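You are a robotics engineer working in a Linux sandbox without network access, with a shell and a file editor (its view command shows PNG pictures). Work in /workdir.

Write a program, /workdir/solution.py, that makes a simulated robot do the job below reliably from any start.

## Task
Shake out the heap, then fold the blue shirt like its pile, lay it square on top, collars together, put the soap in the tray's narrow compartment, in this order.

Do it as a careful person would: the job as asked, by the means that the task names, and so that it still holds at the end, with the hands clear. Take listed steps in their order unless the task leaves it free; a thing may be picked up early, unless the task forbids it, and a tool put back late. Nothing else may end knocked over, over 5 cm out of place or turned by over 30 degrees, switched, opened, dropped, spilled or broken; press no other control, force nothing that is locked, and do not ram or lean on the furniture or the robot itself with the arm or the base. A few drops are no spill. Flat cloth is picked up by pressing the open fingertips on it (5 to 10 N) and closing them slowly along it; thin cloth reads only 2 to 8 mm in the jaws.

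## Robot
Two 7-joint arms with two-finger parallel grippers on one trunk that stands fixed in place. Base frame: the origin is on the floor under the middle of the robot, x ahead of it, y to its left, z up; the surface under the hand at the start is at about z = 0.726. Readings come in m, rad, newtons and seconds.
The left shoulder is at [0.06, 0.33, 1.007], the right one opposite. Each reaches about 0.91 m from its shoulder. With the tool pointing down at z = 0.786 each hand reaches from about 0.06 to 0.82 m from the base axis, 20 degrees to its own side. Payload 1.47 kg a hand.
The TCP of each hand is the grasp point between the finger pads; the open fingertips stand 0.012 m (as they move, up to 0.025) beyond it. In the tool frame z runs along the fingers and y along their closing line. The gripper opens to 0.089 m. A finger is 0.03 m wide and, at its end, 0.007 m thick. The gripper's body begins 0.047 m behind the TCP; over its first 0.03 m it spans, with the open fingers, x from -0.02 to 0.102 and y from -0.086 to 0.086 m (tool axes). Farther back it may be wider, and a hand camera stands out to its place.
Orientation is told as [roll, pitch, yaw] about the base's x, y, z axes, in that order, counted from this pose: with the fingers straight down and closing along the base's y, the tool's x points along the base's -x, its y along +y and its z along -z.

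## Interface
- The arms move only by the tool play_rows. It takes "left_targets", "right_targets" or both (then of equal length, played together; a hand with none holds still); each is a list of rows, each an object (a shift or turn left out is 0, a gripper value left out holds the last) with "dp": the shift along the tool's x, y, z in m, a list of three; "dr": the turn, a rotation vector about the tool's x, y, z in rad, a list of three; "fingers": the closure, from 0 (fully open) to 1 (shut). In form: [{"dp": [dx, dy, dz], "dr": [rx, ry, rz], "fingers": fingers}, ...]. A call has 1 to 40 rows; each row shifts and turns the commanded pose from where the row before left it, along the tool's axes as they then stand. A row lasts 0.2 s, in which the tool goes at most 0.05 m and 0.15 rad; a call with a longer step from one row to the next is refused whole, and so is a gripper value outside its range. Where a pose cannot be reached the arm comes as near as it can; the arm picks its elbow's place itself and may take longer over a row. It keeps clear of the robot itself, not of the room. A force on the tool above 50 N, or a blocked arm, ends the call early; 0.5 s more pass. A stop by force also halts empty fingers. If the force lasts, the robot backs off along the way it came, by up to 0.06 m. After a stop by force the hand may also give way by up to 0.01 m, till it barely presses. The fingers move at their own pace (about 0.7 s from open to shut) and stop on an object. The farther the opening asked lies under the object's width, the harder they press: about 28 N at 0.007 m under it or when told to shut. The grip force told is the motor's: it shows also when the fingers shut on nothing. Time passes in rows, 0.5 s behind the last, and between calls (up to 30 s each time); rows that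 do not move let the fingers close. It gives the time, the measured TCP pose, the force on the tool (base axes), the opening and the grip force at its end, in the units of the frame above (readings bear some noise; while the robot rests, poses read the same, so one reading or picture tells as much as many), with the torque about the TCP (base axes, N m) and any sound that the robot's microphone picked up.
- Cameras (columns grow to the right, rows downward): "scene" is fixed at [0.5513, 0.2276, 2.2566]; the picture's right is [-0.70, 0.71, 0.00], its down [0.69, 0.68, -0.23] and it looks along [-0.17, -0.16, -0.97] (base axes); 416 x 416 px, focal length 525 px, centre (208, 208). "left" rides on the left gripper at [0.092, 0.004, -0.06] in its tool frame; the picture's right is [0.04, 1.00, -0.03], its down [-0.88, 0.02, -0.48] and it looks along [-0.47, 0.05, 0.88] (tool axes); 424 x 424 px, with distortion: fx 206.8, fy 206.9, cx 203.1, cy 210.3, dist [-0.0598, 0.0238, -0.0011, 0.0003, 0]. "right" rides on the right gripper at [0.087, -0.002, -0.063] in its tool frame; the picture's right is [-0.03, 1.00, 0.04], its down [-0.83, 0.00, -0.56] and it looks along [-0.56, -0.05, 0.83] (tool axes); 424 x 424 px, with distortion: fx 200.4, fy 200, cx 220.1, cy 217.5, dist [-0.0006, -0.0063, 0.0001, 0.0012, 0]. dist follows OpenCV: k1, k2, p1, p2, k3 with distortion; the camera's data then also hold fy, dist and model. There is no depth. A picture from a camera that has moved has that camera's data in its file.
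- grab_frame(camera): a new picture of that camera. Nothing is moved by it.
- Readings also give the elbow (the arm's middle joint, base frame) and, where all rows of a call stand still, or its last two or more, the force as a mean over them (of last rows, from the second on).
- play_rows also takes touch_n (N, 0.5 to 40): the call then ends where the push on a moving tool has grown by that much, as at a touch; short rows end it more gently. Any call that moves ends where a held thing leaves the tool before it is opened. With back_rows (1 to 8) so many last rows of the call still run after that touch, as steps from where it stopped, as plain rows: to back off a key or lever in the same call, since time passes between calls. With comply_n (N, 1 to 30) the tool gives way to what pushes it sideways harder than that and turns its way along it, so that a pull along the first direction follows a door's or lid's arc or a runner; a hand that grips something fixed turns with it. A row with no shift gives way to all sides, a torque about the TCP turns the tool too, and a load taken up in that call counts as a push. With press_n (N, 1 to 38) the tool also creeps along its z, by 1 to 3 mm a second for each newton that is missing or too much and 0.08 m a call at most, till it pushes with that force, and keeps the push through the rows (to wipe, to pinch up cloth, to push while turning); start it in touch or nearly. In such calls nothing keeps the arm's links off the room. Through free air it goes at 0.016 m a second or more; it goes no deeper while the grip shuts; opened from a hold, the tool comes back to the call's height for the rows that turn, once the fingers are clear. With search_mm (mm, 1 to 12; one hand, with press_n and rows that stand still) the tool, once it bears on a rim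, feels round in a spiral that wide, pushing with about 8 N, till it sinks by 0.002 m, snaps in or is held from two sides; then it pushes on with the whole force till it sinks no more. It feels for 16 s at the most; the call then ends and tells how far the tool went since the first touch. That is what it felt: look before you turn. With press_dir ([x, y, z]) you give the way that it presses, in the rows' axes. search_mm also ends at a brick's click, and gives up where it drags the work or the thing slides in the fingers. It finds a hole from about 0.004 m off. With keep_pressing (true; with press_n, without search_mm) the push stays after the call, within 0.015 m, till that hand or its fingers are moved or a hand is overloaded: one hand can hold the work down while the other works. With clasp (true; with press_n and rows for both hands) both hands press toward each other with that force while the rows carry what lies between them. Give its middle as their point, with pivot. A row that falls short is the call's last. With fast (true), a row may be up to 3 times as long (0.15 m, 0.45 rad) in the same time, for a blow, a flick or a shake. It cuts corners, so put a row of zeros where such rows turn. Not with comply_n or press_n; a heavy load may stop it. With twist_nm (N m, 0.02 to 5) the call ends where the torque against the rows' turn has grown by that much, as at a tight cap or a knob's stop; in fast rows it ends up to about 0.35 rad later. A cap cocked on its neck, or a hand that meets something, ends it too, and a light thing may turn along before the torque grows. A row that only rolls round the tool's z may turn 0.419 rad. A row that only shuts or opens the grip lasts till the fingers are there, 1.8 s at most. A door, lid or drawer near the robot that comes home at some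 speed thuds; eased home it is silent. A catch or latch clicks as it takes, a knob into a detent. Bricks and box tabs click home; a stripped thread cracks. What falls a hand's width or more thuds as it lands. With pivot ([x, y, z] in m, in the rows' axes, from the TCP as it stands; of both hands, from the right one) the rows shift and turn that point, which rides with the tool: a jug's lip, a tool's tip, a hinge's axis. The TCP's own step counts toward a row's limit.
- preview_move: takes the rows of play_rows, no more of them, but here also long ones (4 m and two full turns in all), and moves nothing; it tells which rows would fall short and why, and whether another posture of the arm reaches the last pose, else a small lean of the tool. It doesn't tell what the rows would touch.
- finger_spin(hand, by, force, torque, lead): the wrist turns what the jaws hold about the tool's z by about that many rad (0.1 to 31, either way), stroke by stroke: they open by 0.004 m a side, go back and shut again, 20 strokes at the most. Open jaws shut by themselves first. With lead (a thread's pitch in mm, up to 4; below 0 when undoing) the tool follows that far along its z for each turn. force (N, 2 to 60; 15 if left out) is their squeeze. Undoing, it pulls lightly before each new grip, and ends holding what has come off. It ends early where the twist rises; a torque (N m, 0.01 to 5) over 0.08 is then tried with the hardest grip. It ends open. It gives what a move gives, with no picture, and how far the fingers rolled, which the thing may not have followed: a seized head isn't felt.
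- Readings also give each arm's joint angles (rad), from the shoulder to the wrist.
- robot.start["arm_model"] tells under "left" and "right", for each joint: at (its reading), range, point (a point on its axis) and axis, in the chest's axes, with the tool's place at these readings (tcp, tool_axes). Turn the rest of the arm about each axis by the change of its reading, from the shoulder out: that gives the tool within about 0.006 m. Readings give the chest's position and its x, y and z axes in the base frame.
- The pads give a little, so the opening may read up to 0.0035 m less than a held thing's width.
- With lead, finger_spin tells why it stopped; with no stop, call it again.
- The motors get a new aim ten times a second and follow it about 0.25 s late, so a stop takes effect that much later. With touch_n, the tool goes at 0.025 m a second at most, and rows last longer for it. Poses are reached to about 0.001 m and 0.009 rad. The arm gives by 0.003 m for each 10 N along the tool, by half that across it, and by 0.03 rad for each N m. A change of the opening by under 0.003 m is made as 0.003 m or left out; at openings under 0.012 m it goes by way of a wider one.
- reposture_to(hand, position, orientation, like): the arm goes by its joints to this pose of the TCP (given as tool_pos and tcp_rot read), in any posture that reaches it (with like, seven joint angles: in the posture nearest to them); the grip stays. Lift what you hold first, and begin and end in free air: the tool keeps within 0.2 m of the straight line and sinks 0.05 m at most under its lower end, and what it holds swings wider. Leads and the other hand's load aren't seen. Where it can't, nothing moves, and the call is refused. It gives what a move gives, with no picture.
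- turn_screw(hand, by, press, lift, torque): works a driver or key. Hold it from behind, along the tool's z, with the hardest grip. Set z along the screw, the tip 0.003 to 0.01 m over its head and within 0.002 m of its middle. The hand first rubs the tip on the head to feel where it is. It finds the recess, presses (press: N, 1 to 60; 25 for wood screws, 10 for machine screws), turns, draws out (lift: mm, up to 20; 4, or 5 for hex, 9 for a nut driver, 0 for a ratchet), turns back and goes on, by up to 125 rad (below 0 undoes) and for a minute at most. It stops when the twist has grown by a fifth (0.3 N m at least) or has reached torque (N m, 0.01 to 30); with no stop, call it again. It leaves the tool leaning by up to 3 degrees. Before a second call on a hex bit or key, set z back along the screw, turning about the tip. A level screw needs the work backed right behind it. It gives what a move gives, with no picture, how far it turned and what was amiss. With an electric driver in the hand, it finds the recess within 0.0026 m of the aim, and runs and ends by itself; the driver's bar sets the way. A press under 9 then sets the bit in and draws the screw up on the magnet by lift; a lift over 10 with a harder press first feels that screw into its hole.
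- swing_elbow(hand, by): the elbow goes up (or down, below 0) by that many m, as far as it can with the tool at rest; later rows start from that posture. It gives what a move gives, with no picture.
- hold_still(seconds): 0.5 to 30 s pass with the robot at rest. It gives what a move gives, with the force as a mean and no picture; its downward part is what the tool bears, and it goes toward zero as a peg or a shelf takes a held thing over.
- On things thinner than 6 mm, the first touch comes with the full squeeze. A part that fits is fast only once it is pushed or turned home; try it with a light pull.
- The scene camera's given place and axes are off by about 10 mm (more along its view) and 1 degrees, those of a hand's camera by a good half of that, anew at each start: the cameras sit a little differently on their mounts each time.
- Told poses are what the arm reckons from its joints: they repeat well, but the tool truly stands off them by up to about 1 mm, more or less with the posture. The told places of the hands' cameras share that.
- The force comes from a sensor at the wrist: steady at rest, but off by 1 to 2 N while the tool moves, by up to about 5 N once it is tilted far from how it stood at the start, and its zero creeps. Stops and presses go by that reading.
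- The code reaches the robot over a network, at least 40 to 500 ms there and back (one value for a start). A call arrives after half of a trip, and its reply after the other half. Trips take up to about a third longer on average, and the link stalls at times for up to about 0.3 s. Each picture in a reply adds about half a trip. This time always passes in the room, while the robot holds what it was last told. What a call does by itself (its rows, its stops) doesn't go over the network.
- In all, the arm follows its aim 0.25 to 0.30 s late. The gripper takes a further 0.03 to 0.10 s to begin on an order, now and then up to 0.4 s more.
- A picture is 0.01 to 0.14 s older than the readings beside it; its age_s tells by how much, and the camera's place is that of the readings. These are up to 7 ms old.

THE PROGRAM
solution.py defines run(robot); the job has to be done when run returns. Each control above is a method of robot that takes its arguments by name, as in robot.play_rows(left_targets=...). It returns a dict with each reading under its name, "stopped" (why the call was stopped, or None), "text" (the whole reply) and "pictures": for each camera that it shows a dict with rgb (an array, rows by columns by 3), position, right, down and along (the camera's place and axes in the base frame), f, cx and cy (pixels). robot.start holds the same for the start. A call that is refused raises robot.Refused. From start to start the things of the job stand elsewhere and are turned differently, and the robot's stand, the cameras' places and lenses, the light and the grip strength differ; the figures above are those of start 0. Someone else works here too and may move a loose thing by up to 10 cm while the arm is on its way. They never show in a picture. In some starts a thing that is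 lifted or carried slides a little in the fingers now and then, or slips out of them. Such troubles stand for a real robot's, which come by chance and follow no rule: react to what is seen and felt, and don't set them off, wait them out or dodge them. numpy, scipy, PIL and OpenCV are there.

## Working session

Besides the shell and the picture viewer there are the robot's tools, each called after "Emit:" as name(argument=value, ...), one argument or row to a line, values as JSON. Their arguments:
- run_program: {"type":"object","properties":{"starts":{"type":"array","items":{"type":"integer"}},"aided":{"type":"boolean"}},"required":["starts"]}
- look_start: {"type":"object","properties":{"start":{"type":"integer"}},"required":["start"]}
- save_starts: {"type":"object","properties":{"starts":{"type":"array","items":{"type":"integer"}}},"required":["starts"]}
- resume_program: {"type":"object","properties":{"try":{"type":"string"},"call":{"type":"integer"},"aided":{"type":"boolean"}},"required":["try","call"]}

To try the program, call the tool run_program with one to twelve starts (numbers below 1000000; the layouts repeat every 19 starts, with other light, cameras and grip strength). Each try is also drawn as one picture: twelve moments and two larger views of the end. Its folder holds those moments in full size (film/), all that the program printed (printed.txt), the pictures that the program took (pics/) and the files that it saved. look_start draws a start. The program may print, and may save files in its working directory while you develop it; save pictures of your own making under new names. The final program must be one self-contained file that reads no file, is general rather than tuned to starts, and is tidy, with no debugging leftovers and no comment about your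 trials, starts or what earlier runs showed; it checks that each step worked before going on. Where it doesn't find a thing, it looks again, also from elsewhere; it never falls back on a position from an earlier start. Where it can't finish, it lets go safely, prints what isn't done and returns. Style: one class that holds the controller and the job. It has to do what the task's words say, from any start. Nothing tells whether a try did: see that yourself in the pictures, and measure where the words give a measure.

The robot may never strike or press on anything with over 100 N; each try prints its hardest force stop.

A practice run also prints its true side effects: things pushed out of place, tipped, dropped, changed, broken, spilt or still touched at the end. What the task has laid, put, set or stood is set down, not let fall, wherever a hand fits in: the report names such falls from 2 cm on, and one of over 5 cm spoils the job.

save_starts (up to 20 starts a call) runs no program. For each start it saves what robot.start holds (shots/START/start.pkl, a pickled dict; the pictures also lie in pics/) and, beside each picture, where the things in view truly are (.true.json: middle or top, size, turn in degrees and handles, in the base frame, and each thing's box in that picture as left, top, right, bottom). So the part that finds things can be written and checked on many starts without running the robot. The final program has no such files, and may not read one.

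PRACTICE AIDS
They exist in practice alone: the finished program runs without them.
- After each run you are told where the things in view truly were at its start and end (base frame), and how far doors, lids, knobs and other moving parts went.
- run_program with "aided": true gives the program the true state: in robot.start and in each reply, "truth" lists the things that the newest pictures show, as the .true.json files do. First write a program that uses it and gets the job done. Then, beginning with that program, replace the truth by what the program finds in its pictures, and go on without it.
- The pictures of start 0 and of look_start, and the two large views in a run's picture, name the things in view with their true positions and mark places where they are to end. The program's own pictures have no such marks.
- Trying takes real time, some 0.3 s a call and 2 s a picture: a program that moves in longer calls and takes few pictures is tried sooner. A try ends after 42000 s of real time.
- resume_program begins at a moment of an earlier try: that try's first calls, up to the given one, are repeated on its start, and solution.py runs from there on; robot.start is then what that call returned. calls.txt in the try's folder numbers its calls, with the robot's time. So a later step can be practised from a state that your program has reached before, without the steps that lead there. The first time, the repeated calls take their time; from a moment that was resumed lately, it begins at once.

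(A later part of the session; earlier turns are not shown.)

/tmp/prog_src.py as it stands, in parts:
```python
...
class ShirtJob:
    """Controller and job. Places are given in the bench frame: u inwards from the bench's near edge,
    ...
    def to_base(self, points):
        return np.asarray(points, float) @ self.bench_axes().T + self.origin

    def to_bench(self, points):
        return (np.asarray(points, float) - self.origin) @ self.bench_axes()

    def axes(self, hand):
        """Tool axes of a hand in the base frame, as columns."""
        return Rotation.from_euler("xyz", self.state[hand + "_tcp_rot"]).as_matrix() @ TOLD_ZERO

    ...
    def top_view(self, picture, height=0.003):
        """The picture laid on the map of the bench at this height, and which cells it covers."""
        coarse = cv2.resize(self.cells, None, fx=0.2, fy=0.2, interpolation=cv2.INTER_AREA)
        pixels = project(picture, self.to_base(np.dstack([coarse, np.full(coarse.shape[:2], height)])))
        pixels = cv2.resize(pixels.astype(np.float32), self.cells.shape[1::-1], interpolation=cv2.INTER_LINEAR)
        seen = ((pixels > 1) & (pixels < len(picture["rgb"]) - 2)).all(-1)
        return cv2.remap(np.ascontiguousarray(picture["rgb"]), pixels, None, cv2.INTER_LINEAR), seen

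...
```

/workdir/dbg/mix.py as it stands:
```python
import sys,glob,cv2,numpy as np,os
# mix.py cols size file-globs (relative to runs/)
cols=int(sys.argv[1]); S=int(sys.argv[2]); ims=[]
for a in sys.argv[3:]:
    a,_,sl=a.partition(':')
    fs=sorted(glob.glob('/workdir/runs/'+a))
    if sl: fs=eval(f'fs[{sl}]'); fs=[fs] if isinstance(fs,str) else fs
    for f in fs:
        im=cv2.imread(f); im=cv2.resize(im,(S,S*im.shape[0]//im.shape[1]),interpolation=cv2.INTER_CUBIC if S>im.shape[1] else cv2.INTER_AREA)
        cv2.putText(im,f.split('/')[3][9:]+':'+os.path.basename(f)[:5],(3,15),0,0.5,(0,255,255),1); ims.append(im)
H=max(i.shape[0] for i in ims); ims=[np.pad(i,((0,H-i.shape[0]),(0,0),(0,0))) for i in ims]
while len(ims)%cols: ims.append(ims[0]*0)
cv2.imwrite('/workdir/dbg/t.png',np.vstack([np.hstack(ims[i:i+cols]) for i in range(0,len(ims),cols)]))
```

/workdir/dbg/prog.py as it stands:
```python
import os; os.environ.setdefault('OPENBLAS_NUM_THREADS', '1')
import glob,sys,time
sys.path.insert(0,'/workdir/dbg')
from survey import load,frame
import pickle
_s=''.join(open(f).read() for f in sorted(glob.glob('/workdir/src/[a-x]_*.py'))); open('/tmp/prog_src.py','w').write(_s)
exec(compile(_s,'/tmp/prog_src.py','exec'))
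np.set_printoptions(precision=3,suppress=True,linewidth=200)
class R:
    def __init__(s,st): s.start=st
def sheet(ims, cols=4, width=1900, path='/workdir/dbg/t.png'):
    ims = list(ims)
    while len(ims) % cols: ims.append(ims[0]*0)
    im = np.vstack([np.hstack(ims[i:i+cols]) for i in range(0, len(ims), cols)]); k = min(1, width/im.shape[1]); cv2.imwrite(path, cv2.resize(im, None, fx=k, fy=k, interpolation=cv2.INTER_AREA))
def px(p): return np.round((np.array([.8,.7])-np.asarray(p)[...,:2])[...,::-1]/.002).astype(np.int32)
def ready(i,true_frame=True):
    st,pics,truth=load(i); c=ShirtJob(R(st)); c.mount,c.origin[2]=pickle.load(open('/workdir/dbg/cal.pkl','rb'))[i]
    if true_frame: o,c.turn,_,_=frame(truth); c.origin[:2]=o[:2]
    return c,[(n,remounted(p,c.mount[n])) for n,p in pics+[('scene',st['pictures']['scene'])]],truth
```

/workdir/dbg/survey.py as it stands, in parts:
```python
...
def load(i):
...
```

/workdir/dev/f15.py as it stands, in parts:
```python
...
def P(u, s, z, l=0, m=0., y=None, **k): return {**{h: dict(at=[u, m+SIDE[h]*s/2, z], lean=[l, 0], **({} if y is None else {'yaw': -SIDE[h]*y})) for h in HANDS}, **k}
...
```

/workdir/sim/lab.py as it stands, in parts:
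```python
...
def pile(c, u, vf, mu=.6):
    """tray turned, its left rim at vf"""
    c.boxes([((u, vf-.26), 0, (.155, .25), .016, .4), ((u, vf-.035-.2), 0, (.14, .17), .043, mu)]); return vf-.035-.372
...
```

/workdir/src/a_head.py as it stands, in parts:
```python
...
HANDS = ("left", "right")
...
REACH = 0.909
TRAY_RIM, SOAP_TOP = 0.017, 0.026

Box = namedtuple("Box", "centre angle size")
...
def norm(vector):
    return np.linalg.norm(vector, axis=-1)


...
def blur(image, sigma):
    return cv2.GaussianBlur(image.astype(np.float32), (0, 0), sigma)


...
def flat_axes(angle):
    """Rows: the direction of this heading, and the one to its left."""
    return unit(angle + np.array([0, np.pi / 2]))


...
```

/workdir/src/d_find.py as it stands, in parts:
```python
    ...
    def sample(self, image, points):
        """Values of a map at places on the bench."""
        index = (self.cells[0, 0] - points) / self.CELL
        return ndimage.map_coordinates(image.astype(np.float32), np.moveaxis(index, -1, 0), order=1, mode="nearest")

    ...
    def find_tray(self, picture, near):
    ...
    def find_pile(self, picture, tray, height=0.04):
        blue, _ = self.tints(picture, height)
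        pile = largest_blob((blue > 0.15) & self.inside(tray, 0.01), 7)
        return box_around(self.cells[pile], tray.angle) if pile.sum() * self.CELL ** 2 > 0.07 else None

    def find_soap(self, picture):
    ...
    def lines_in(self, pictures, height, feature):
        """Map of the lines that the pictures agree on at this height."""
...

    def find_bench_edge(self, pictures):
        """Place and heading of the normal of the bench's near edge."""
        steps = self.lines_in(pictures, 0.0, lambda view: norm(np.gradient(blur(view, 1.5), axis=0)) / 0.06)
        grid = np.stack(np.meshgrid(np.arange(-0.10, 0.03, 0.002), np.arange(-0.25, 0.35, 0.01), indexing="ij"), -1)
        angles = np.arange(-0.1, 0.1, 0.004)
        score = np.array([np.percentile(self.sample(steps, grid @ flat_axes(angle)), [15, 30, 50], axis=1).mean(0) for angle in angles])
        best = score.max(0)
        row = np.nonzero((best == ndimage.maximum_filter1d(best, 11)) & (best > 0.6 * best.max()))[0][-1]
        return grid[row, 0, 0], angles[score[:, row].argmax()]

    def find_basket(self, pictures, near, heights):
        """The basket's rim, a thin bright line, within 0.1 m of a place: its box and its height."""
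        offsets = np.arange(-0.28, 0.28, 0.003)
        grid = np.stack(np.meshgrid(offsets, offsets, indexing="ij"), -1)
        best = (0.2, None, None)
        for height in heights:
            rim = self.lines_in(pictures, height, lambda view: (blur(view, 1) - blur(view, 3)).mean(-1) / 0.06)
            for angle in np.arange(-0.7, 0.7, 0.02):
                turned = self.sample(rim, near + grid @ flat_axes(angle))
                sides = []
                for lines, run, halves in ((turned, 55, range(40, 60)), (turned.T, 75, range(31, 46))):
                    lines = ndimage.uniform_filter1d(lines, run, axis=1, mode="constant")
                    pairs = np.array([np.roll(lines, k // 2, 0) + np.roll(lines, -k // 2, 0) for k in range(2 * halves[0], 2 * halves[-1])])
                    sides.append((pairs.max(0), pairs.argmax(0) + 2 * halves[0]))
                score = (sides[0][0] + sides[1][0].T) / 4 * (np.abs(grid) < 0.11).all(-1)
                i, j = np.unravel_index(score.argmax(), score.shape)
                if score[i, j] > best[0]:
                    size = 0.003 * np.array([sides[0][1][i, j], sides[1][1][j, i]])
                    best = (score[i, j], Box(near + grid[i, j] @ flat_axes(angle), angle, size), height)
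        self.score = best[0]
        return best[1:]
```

View /workdir/dbg/t.png

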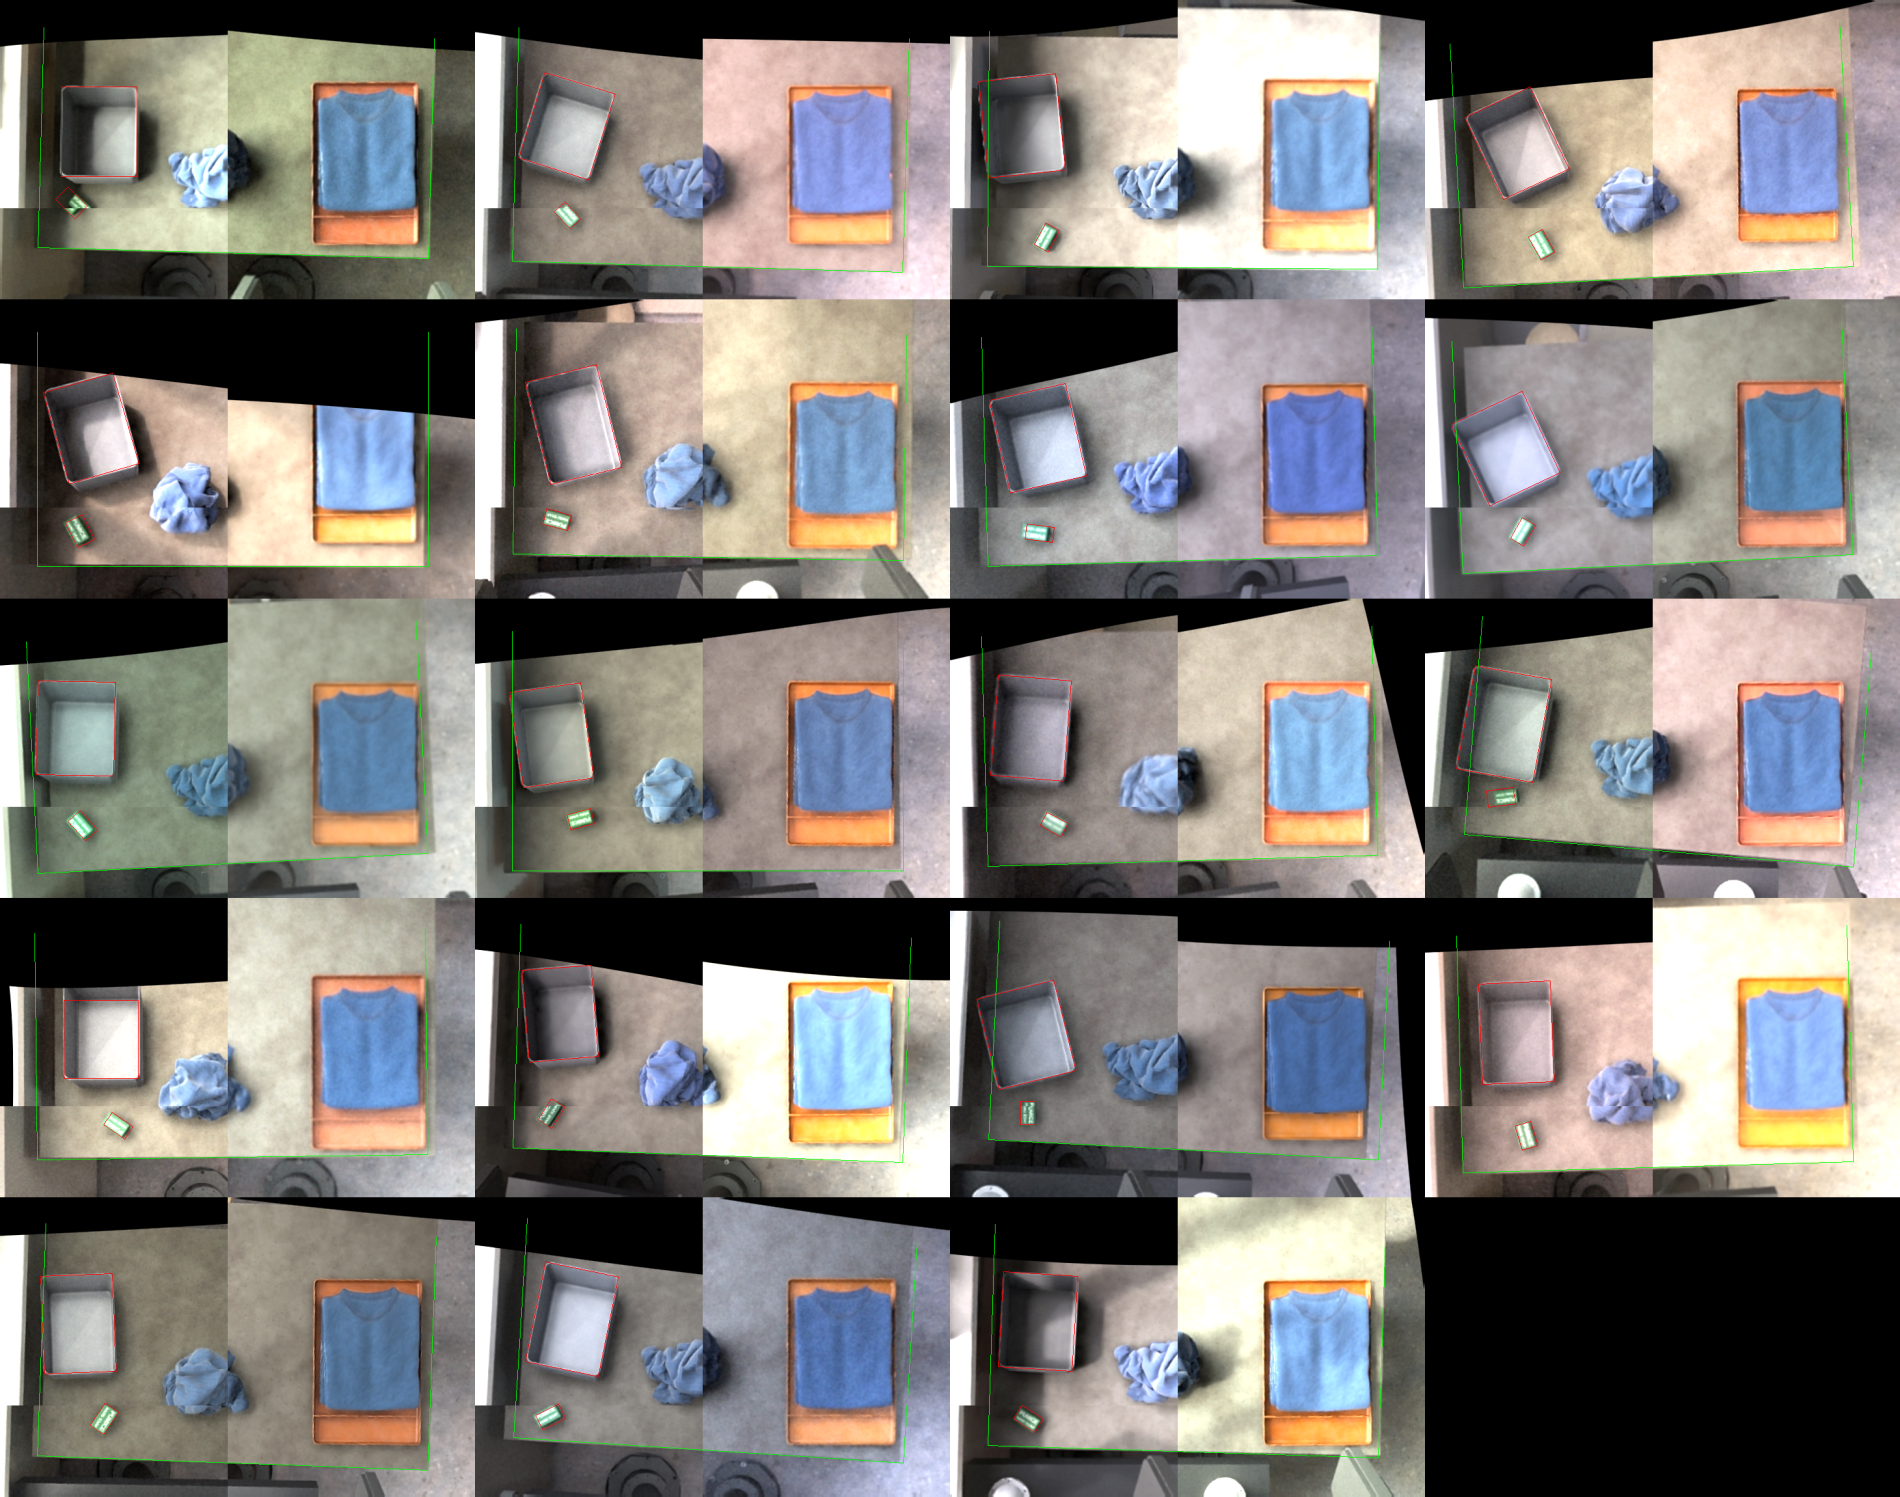

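```bash
cd /workdir; python3 - <<'E'
s=open('src/d_find.py').read()
a=s.index('    def find_bench_edge'); b=s.index('    def find_basket')
s=s[:a]+'''    def find_bench(self, pictures):
        """Put the bench frame, which is roughly right already, on the bench's near and right edges."""
        def edge(axis, offsets, stretch, angles):
            steps = self.lines_in(pictures, 0.0, lambda view: norm(np.gradient(blur(view, 1.5), axis=axis)) / 0.06)
            grid = np.stack(np.meshgrid(offsets, stretch, indexing="ij")[::1 - 2 * axis], -1)
            score = np.array([np.percentile(self.sample(steps, grid @ flat_axes(a)), [15, 30, 50], axis=1).mean(0) for a in angles])
            best = score.max(0)
            row = np.nonzero((best == ndimage.maximum_filter1d(best, 11)) & (best >= (0.6, 1)[axis] * best.max()))[0][-1]
            return offsets[row], angles[score[:, row].argmax()]

        near, angle = edge(0, np.arange(-0.09, 0.07, 0.002), np.arange(-0.2, 0.35, 0.01), np.arange(-0.15, 0.15, 0.004))
        right, _ = edge(1, np.arange(-0.68, -0.52, 0.002), near + np.arange(0.02, 0.78, 0.01), [angle])
        self.shift_frame(np.array([near, right + HALF_BENCH]) @ flat_axes(angle), angle)

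    def shift_frame(self, origin, angle):
        self.origin = self.to_base([*origin, 0])
        self.turn += angle

'''+s[b:]
open('src/d_find.py','w').write(s)
E
sed -i 's/^TRAY_RIM/HALF_BENCH = 0.6\nTRAY_RIM/' src/a_head.py
cat > dbg/tfind2.py <<'E'
from prog import *
ims=[]; out={}
for i in range(19):
    c,pics,truth=ready(i); P=[p for n,p in pics]
    c.find_bench(P[2:8]); sh=[c.to_bench(c.shoulder[h])[:2] for h in HANDS]
    tray=c.find_tray(P[3],0); pile=c.find_pile(P[3],tray); soap=c.find_soap(P[6]); b,h=c.find_basket([P[2],P[4],P[6]],np.array([.39,.45]),[.078,.086])
    if i==4: tray=Box(tray.centre+[.07,0],tray.angle,tray.size+[.14,0]); pile=Box(tray.centre+[.03,0],tray.angle,np.array([.346,.286]))
    print(i,*sh,'T',np.r_[tray.centre,tray.angle,tray.size],'%.3f'%(tray.centre[1]+tray.size[1]/2),'P',pile.centre-tray.centre,'B',np.r_[b.centre,b.angle],'S',soap.centre,'H',c.to_bench(truth['blue shirt']['centre'])[:2])
    out[i]=dict(origin=c.origin,turn=c.turn,tray=tuple(tray),pile=tuple(pile),soap=tuple(soap),basket=tuple(b),heap=c.to_bench(truth['blue shirt']['centre'])[:2])
    v=c.top_view(P[2],0)[0].copy(); v[:,350:]=c.top_view(P[3],0)[0][:,350:]; s=c.top_view(P[8],0)[0]; v[:100]=s[:100]; v=np.clip(v[...,::-1]*1.2,0,255).astype(np.uint8).copy()
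    cv2.polylines(v,[px(np.array([[.7,.6],[0,.6],[0,-.6],[.7,-.6]]))],False,(0,255,0),1); ims.append(v)
sheet(ims,4); pickle.dump(out,open('/workdir/sim/layouts.pkl','wb'))
E
python3 dbg/tfind2.py; ls sim/data | wc -l
```

```text
0 [-0.261  0.395] [-0.267 -0.265] T [ 0.277 -0.395  0.029  0.484  0.318] -0.236 P [0.03  0.002] B [0.362 0.431 0.   ] S [0.139 0.506] H [0.253 0.056]
1 [-0.204  0.521] [-0.208 -0.139] T [ 0.32  -0.383  0.032  0.471  0.305] -0.230 P [ 0.029 -0.001] B [ 0.419  0.456 -0.28 ] S [0.145 0.444] H [0.255 0.057]
2 [-0.211  0.428] [-0.224 -0.232] T [ 0.318 -0.412  0.     0.512  0.332] -0.246 P [ 0.031 -0.002] B [0.428 0.499 0.12 ] S [0.088 0.416] H [0.258 0.057]
3 [-0.215  0.413] [-0.207 -0.247] T [ 0.316 -0.386 -0.048  0.458  0.297] -0.237 P [ 0.028 -0.006] B [0.437 0.435 0.38 ] S [0.121 0.379] H [0.243 0.089]
4 [-0.254  0.407] [-0.318 -0.25 ] T [ 0.188 -0.437 -0.047  0.249  0.302] -0.286 P [0.03 0.  ] B [0.428 0.393 0.24 ] S [0.111 0.43 ] H [0.213 0.095]
5 [-0.169  0.48 ] [-0.128 -0.179] T [ 0.284 -0.432  0.     0.496  0.324] -0.270 P [0.032 0.001] B [0.401 0.393 0.26 ] S [0.112 0.439] H [0.241 0.055]
6 [-0.267  0.265] [-0.19  -0.391] T [ 0.284 -0.419 -0.015  0.484  0.316] -0.261 P [ 0.029 -0.003] B [0.387 0.43  0.2  ] S [0.096 0.431] H [0.257 0.056]
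7 [-0.275  0.429] [-0.239 -0.23 ] T [ 0.285 -0.408 -0.041  0.494  0.322] -0.247 P [ 0.029 -0.002] B [0.382 0.465 0.4  ] S [0.122 0.423] H [0.258 0.055]
8 [-0.215  0.432] [-0.205 -0.228] T [ 0.279 -0.394 -0.053  0.486  0.315] -0.236 P [ 0.028 -0.004] B [ 0.44   0.484 -0.08 ] S [0.141 0.48 ] H [0.259 0.056]
9 [-0.224  0.432] [-0.168 -0.226] T [ 0.324 -0.417 -0.006  0.492  0.32 ] -0.257 P [ 0.032 -0.   ] B [0.422 0.472 0.14 ] S [0.16  0.379] H [0.241 0.099]
10 [-0.279  0.461] [-0.209 -0.195] T [ 0.283 -0.436 -0.036  0.487  0.315] -0.278 P [0.029 0.   ] B [ 0.423  0.433 -0.12 ] S [0.125 0.371] H [0.237 0.031]
11 [-0.176  0.38 ] [-0.137 -0.279] T [ 0.295 -0.409  0.098  0.488  0.316] -0.251 P [0.031 0.002] B [ 0.334  0.475 -0.08 ] S [0.112 0.465] H [0.257 0.05 ]
12 [-0.299  0.312] [-0.26  -0.347] T [ 0.282 -0.427 -0.006  0.517  0.336] -0.259 P [ 0.031 -0.002] B [0.365 0.395 0.   ] S [0.1   0.344] H [0.214 0.091]
13 [-0.206  0.436] [-0.284 -0.22 ] T [ 0.295 -0.442  0.042  0.485  0.313] -0.285 P [ 0.029 -0.   ] B [0.42  0.422 0.12 ] S [0.11  0.437] H [0.24  0.063]
14 [-0.193  0.538] [-0.18  -0.122] T [ 0.282 -0.416  0.053  0.455  0.299] -0.267 P [0.029 0.002] B [0.325 0.463 0.3  ] S [0.087 0.443] H [0.259 0.056]
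15 [-0.213  0.447] [-0.195 -0.213] T [ 0.303 -0.406 -0.04   0.511  0.334] -0.239 P [ 0.031 -0.002] B [0.434 0.44  0.   ] S [0.116 0.419] H [0.234 0.113]
16 [-0.181  0.529] [-0.168 -0.131] T [ 0.322 -0.394  0.03   0.494  0.321] -0.234 P [0.031 0.001] B [0.41  0.493 0.08 ] S [0.122 0.402] H [0.24  0.105]
17 [-0.27   0.405] [-0.287 -0.255] T [ 0.291 -0.404  0.06   0.5    0.325] -0.241 P [0.029 0.001] B [ 0.377  0.43  -0.14 ] S [0.073 0.477] H [0.256 0.057]
18 [-0.152  0.534] [-0.138 -0.126] T [ 0.277 -0.395  0.027  0.497  0.324] -0.233 P [0.033 0.002] B [ 0.386  0.461 -0.02 ] S [0.088 0.485] H [0.255 0.056]
230
```

View /workdir/dbg/t.png

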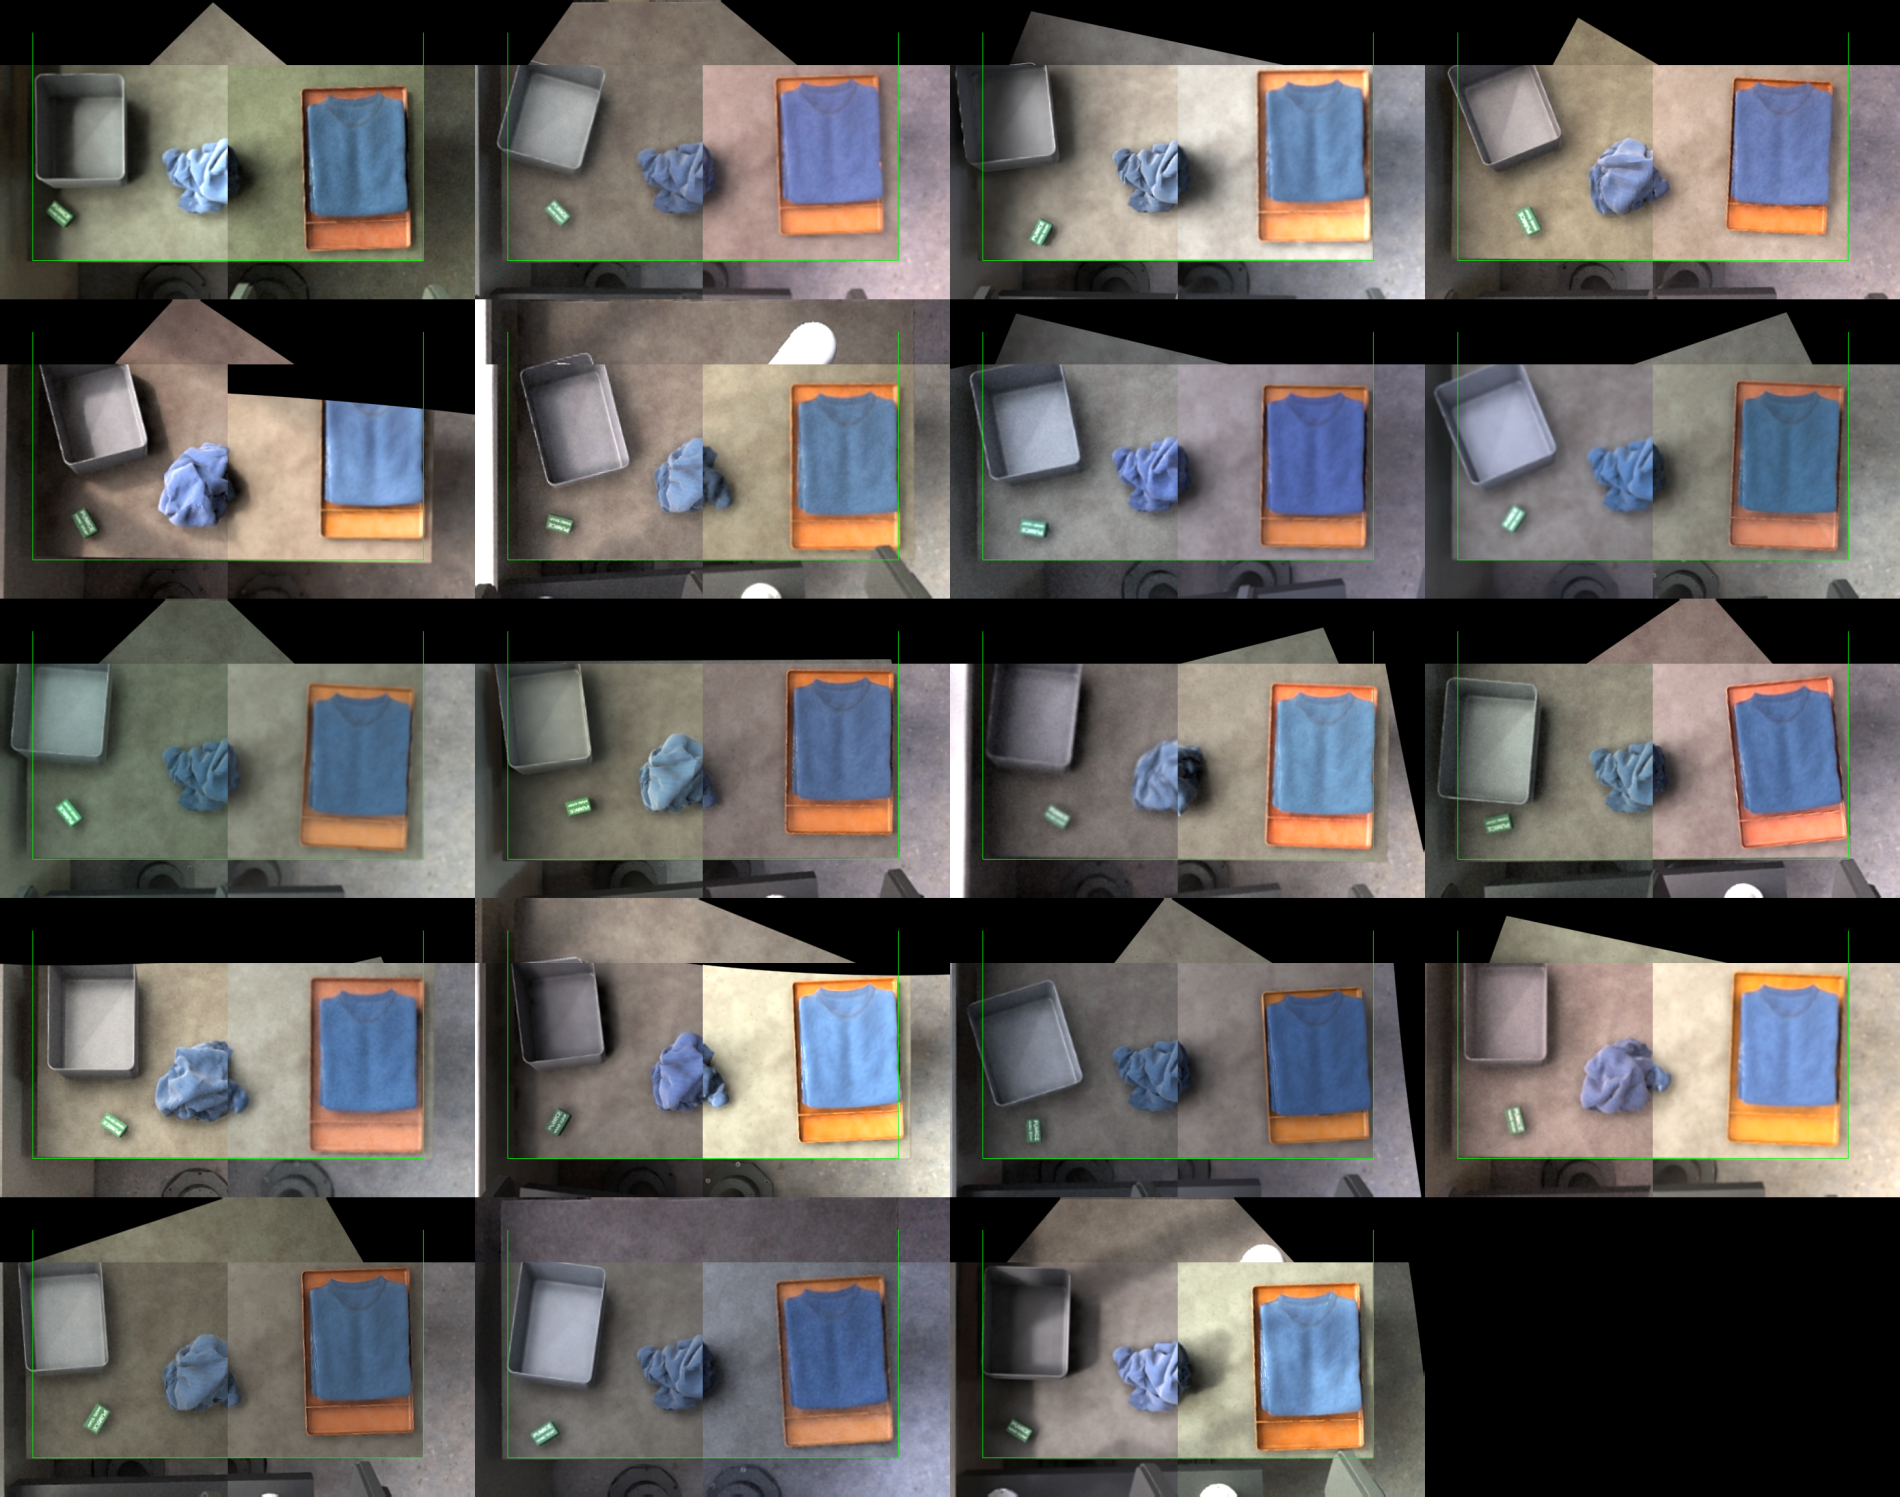

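```bash
cd /workdir; for r in 014 015 016 017 018 019; do echo $r $(ls runs/$r*/v*.png | xargs -n1 basename); done; python3 dbg/mix.py 6 320 '01[4-9]*/v*.png'
```

```text
014 v021.png v036.png v049.png v058.png
015 v017.png v025.png v035.png v042.png
016 v001.png v009.png v015.png v025.png
017 v015.png v024.png v032.png v038.png v045.png v054.png
018 v001.png
019 v016.png v024.png v032.png v037.png v044.png v048.png v057.png
```

View /workdir/dbg/t.png

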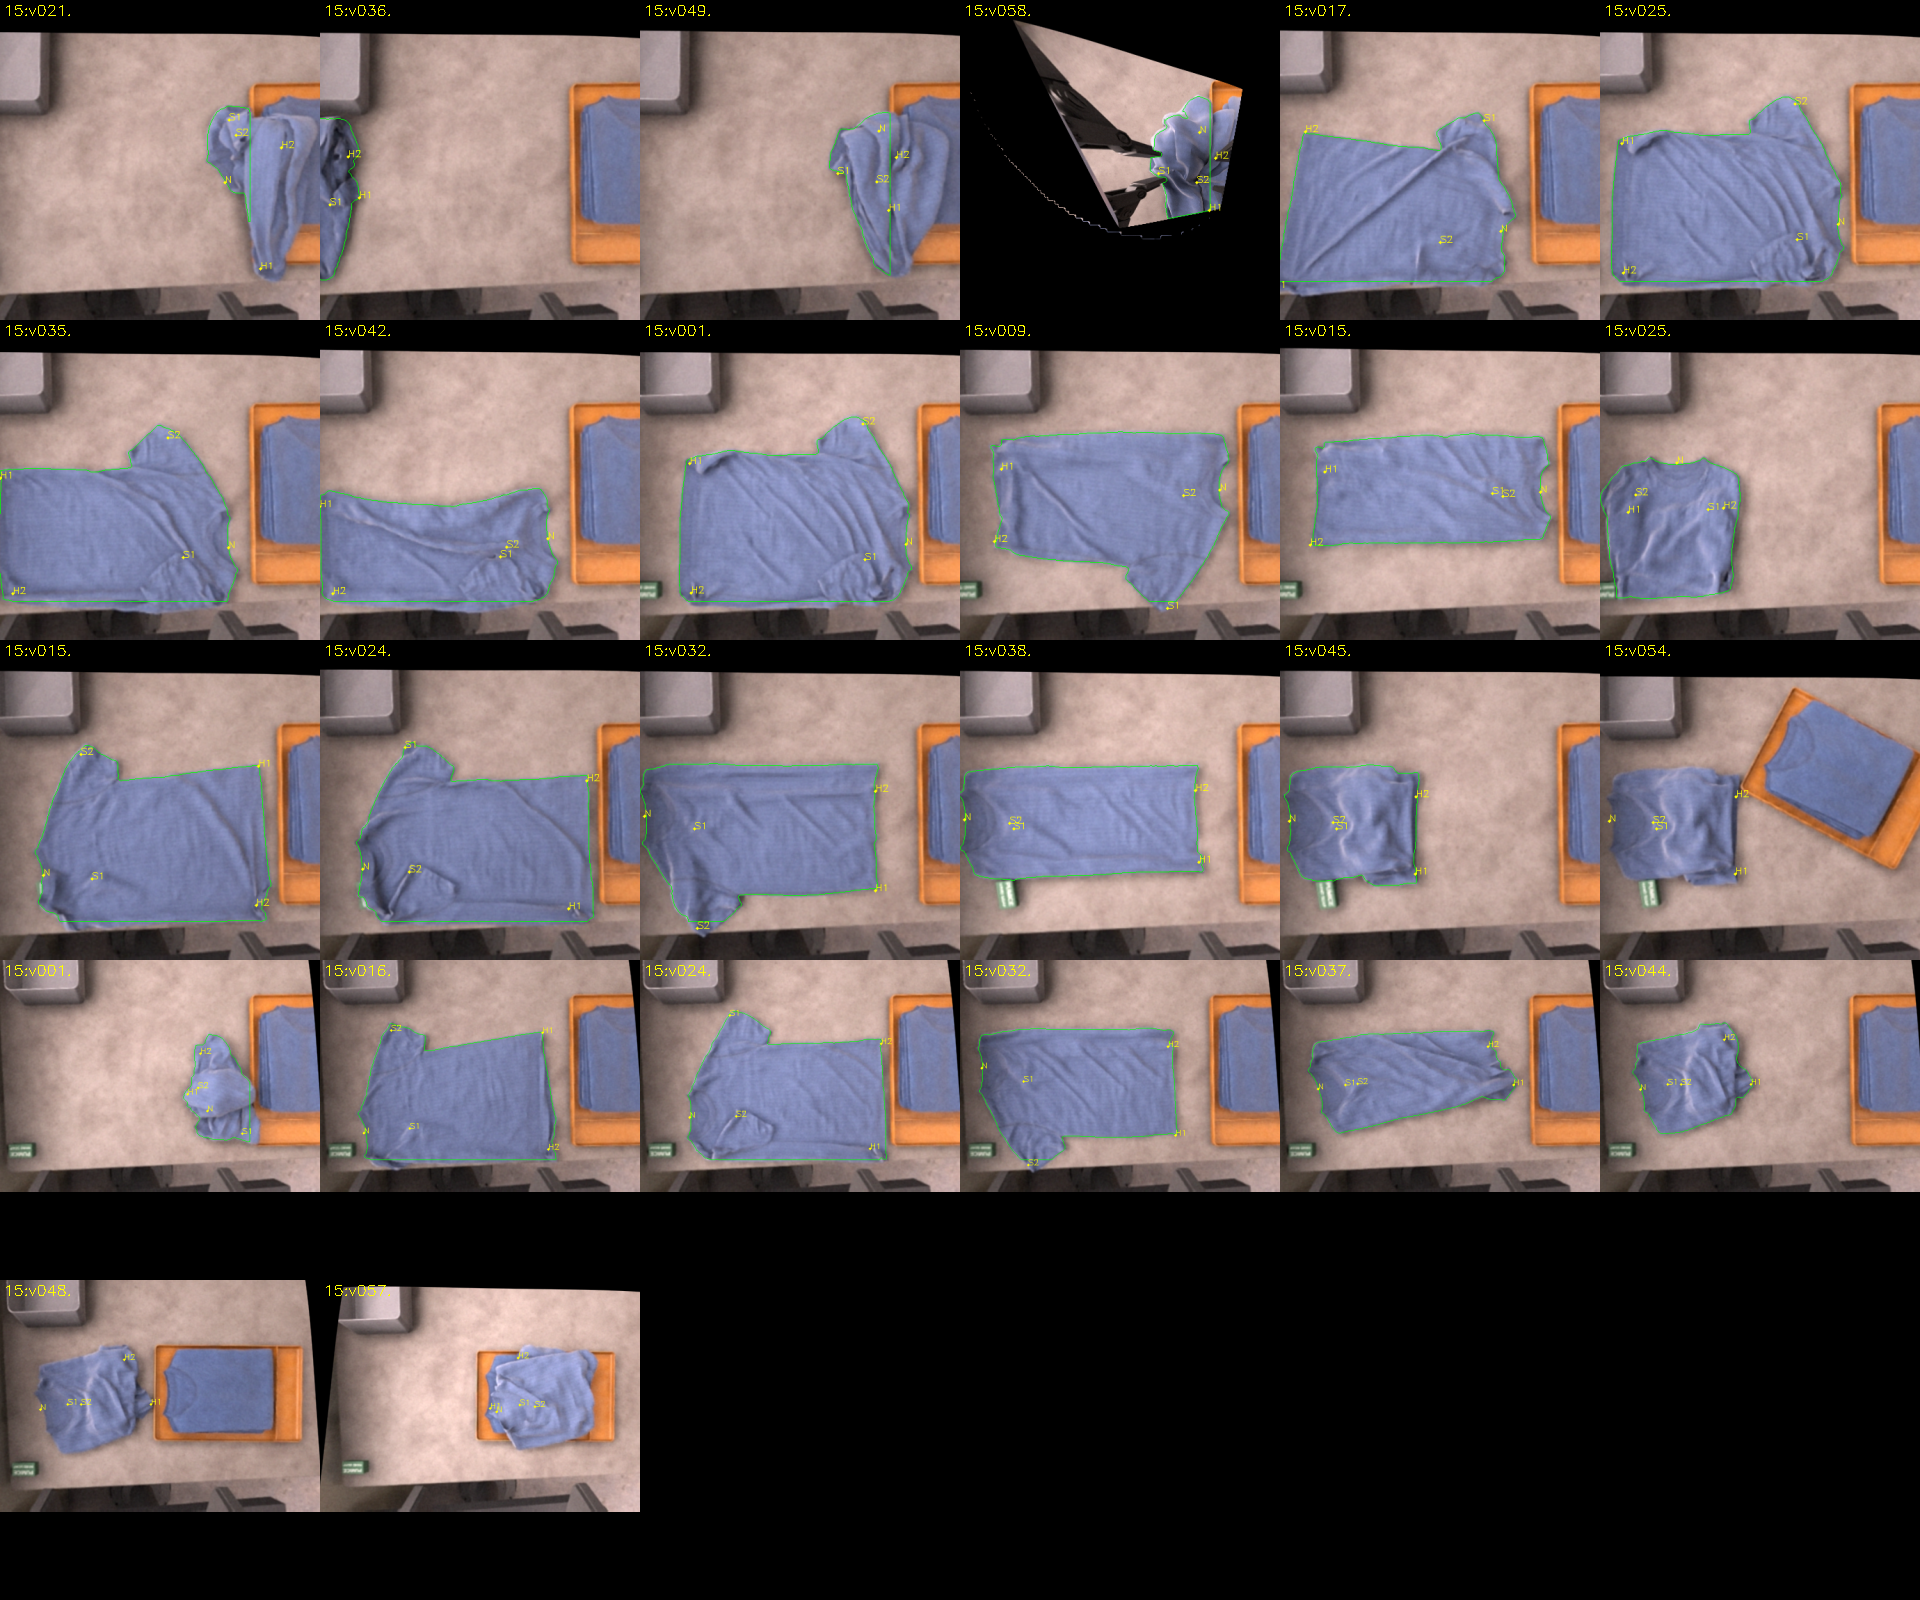

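```bash
cd /workdir; cat > dbg/tw.py <<'E'
from prog import *
for i in range(20):
    st=pickle.load(open(f'/workdir/shots/{i}/start.pkl','rb')); c=ShirtJob(R(st)); o=[]
    for h in HANDS:
        p=st['pictures'][h]; A=c.axes(h); e=(p['position']-st[h+'_tool_pos'])@A; a=p['along']@A
        tilt=np.degrees(np.arctan2(-a[0],a[2])); top=tilt-np.degrees(np.arctan(p['cy']/p['f'])); fin=np.degrees(np.arctan2(e[0]-.015,.012-e[2]))
        o+=[e,'tilt %.0f side %.0f f %.0f win %.0f..%.0f'%(tilt,np.degrees(a[1]),p['f'],top,fin), np.array(st[h+'_tool_pos']).round(2)]
    print(i,*o)
E
python3 dbg/tw.py
```

```text
0 [ 0.092  0.004 -0.06 ] tilt 29 side 3 f 207 win -17..47 [0.36 0.15 1.1 ] [ 0.087 -0.003 -0.062] tilt 34 side -3 f 200 win -13..44 [ 0.42 -0.19  1.01]
1 [ 0.085  0.    -0.058] tilt 30 side 1 f 204 win -16..45 [0.46 0.   1.09] [ 0.092  0.005 -0.059] tilt 32 side 2 f 219 win -12..47 [ 0.46 -0.37  1.05]
2 [ 0.091  0.002 -0.058] tilt 26 side 3 f 223 win -19..47 [0.37 0.13 1.1 ] [ 0.088 -0.007 -0.062] tilt 28 side -3 f 205 win -17..45 [ 0.45 -0.29  1.01]
3 [ 0.087  0.005 -0.056] tilt 34 side -2 f 196 win -14..47 [0.38 0.08 1.09] [ 0.089 -0.007 -0.06 ] tilt 33 side -0 f 196 win -14..46 [ 0.43 -0.26  1.02]
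4 [ 0.085 -0.005 -0.061] tilt 35 side -3 f 177 win -15..44 [0.41 0.21 1.08] [ 0.088  0.002 -0.058] tilt 35 side -1 f 216 win -8..46 [ 0.43 -0.17  1.06]
5 [ 0.089 -0.004 -0.062] tilt 30 side 1 f 202 win -16..45 [0.39 0.04 1.06] [ 0.087 -0.001 -0.059] tilt 28 side -1 f 208 win -18..46 [ 0.41 -0.34  1.08]
6 [ 0.093 -0.003 -0.059] tilt 33 side 3 f 192 win -14..48 [0.42 0.19 1.06] [ 0.091 -0.007 -0.056] tilt 30 side -3 f 194 win -18..48 [ 0.38 -0.08  1.1 ]
7 [ 0.096 -0.004 -0.061] tilt 27 side -3 f 185 win -22..48 [0.38 0.11 1.07] [ 0.088  0.003 -0.062] tilt 31 side -2 f 203 win -16..44 [ 0.39 -0.25  1.1 ]
8 [ 0.086  0.005 -0.061] tilt 30 side 1 f 209 win -15..44 [0.37 0.13 1.1 ] [ 0.092 -0.004 -0.059] tilt 26 side 0 f 170 win -25..48 [ 0.34 -0.19  1.12]
9 [ 0.093  0.006 -0.057] tilt 29 side 4 f 220 win -16..48 [0.38 0.09 1.08] [ 0.09   0.    -0.058] tilt 35 side -1 f 199 win -11..47 [ 0.43 -0.31  1.03]
10 [ 0.092  0.004 -0.061] tilt 29 side -1 f 187 win -19..46 [ 0.46 -0.01  1.09] [ 0.094  0.001 -0.063] tilt 30 side -3 f 233 win -12..47 [ 0.42 -0.33  1.07]
11 [ 0.093  0.005 -0.058] tilt 32 side 4 f 221 win -11..48 [0.36 0.15 1.11] [ 0.09   0.005 -0.058] tilt 28 side 1 f 172 win -23..47 [ 0.35 -0.17  1.1 ]
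12 [ 0.09  -0.002 -0.059] tilt 30 side 4 f 226 win -13..47 [0.46 0.25 1.  ] [ 0.092  0.004 -0.061] tilt 27 side -2 f 184 win -23..47 [ 0.46 -0.22  1.08]
13 [ 0.087  0.006 -0.061] tilt 35 side 0 f 205 win -11..44 [0.44 0.13 1.03] [ 0.088 -0.006 -0.057] tilt 32 side -0 f 239 win -10..46 [ 0.43 -0.18  1.07]
14 [ 0.086  0.004 -0.06 ] tilt 34 side 1 f 173 win -17..45 [0.46 0.   1.02] [ 0.088 -0.006 -0.058] tilt 35 side -2 f 227 win -7..46 [ 0.41 -0.39  1.05]
15 [ 0.083 -0.002 -0.057] tilt 30 side 0 f 199 win -16..45 [0.38 0.09 1.06] [ 0.093  0.004 -0.061] tilt 30 side 2 f 185 win -19..47 [ 0.42 -0.2   1.09]
16 [ 0.094  0.004 -0.059] tilt 28 side -0 f 211 win -17..48 [0.46 0.06 0.99] [ 0.095  0.006 -0.062] tilt 30 side 0 f 209 win -15..47 [ 0.42 -0.33  1.02]
17 [ 0.092  0.    -0.059] tilt 33 side -2 f 205 win -12..47 [0.44 0.16 1.02] [ 0.084 -0.001 -0.058] tilt 32 side 1 f 181 win -17..45 [ 0.43 -0.18  1.01]
18 [ 0.088  0.004 -0.057] tilt 36 side 0 f 226 win -7..46 [ 0.46 -0.04  1.01] [ 0.089 -0.004 -0.06 ] tilt 28 side -3 f 200 win -17..46 [ 0.47 -0.44  1.05]
19 [ 0.088 -0.005 -0.056] tilt 35 side -2 f 243 win -5..47 [0.37 0.14 1.08] [ 0.093 -0.002 -0.063] tilt 32 side 1 f 179 win -18..46 [ 0.43 -0.18  1.07]
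```

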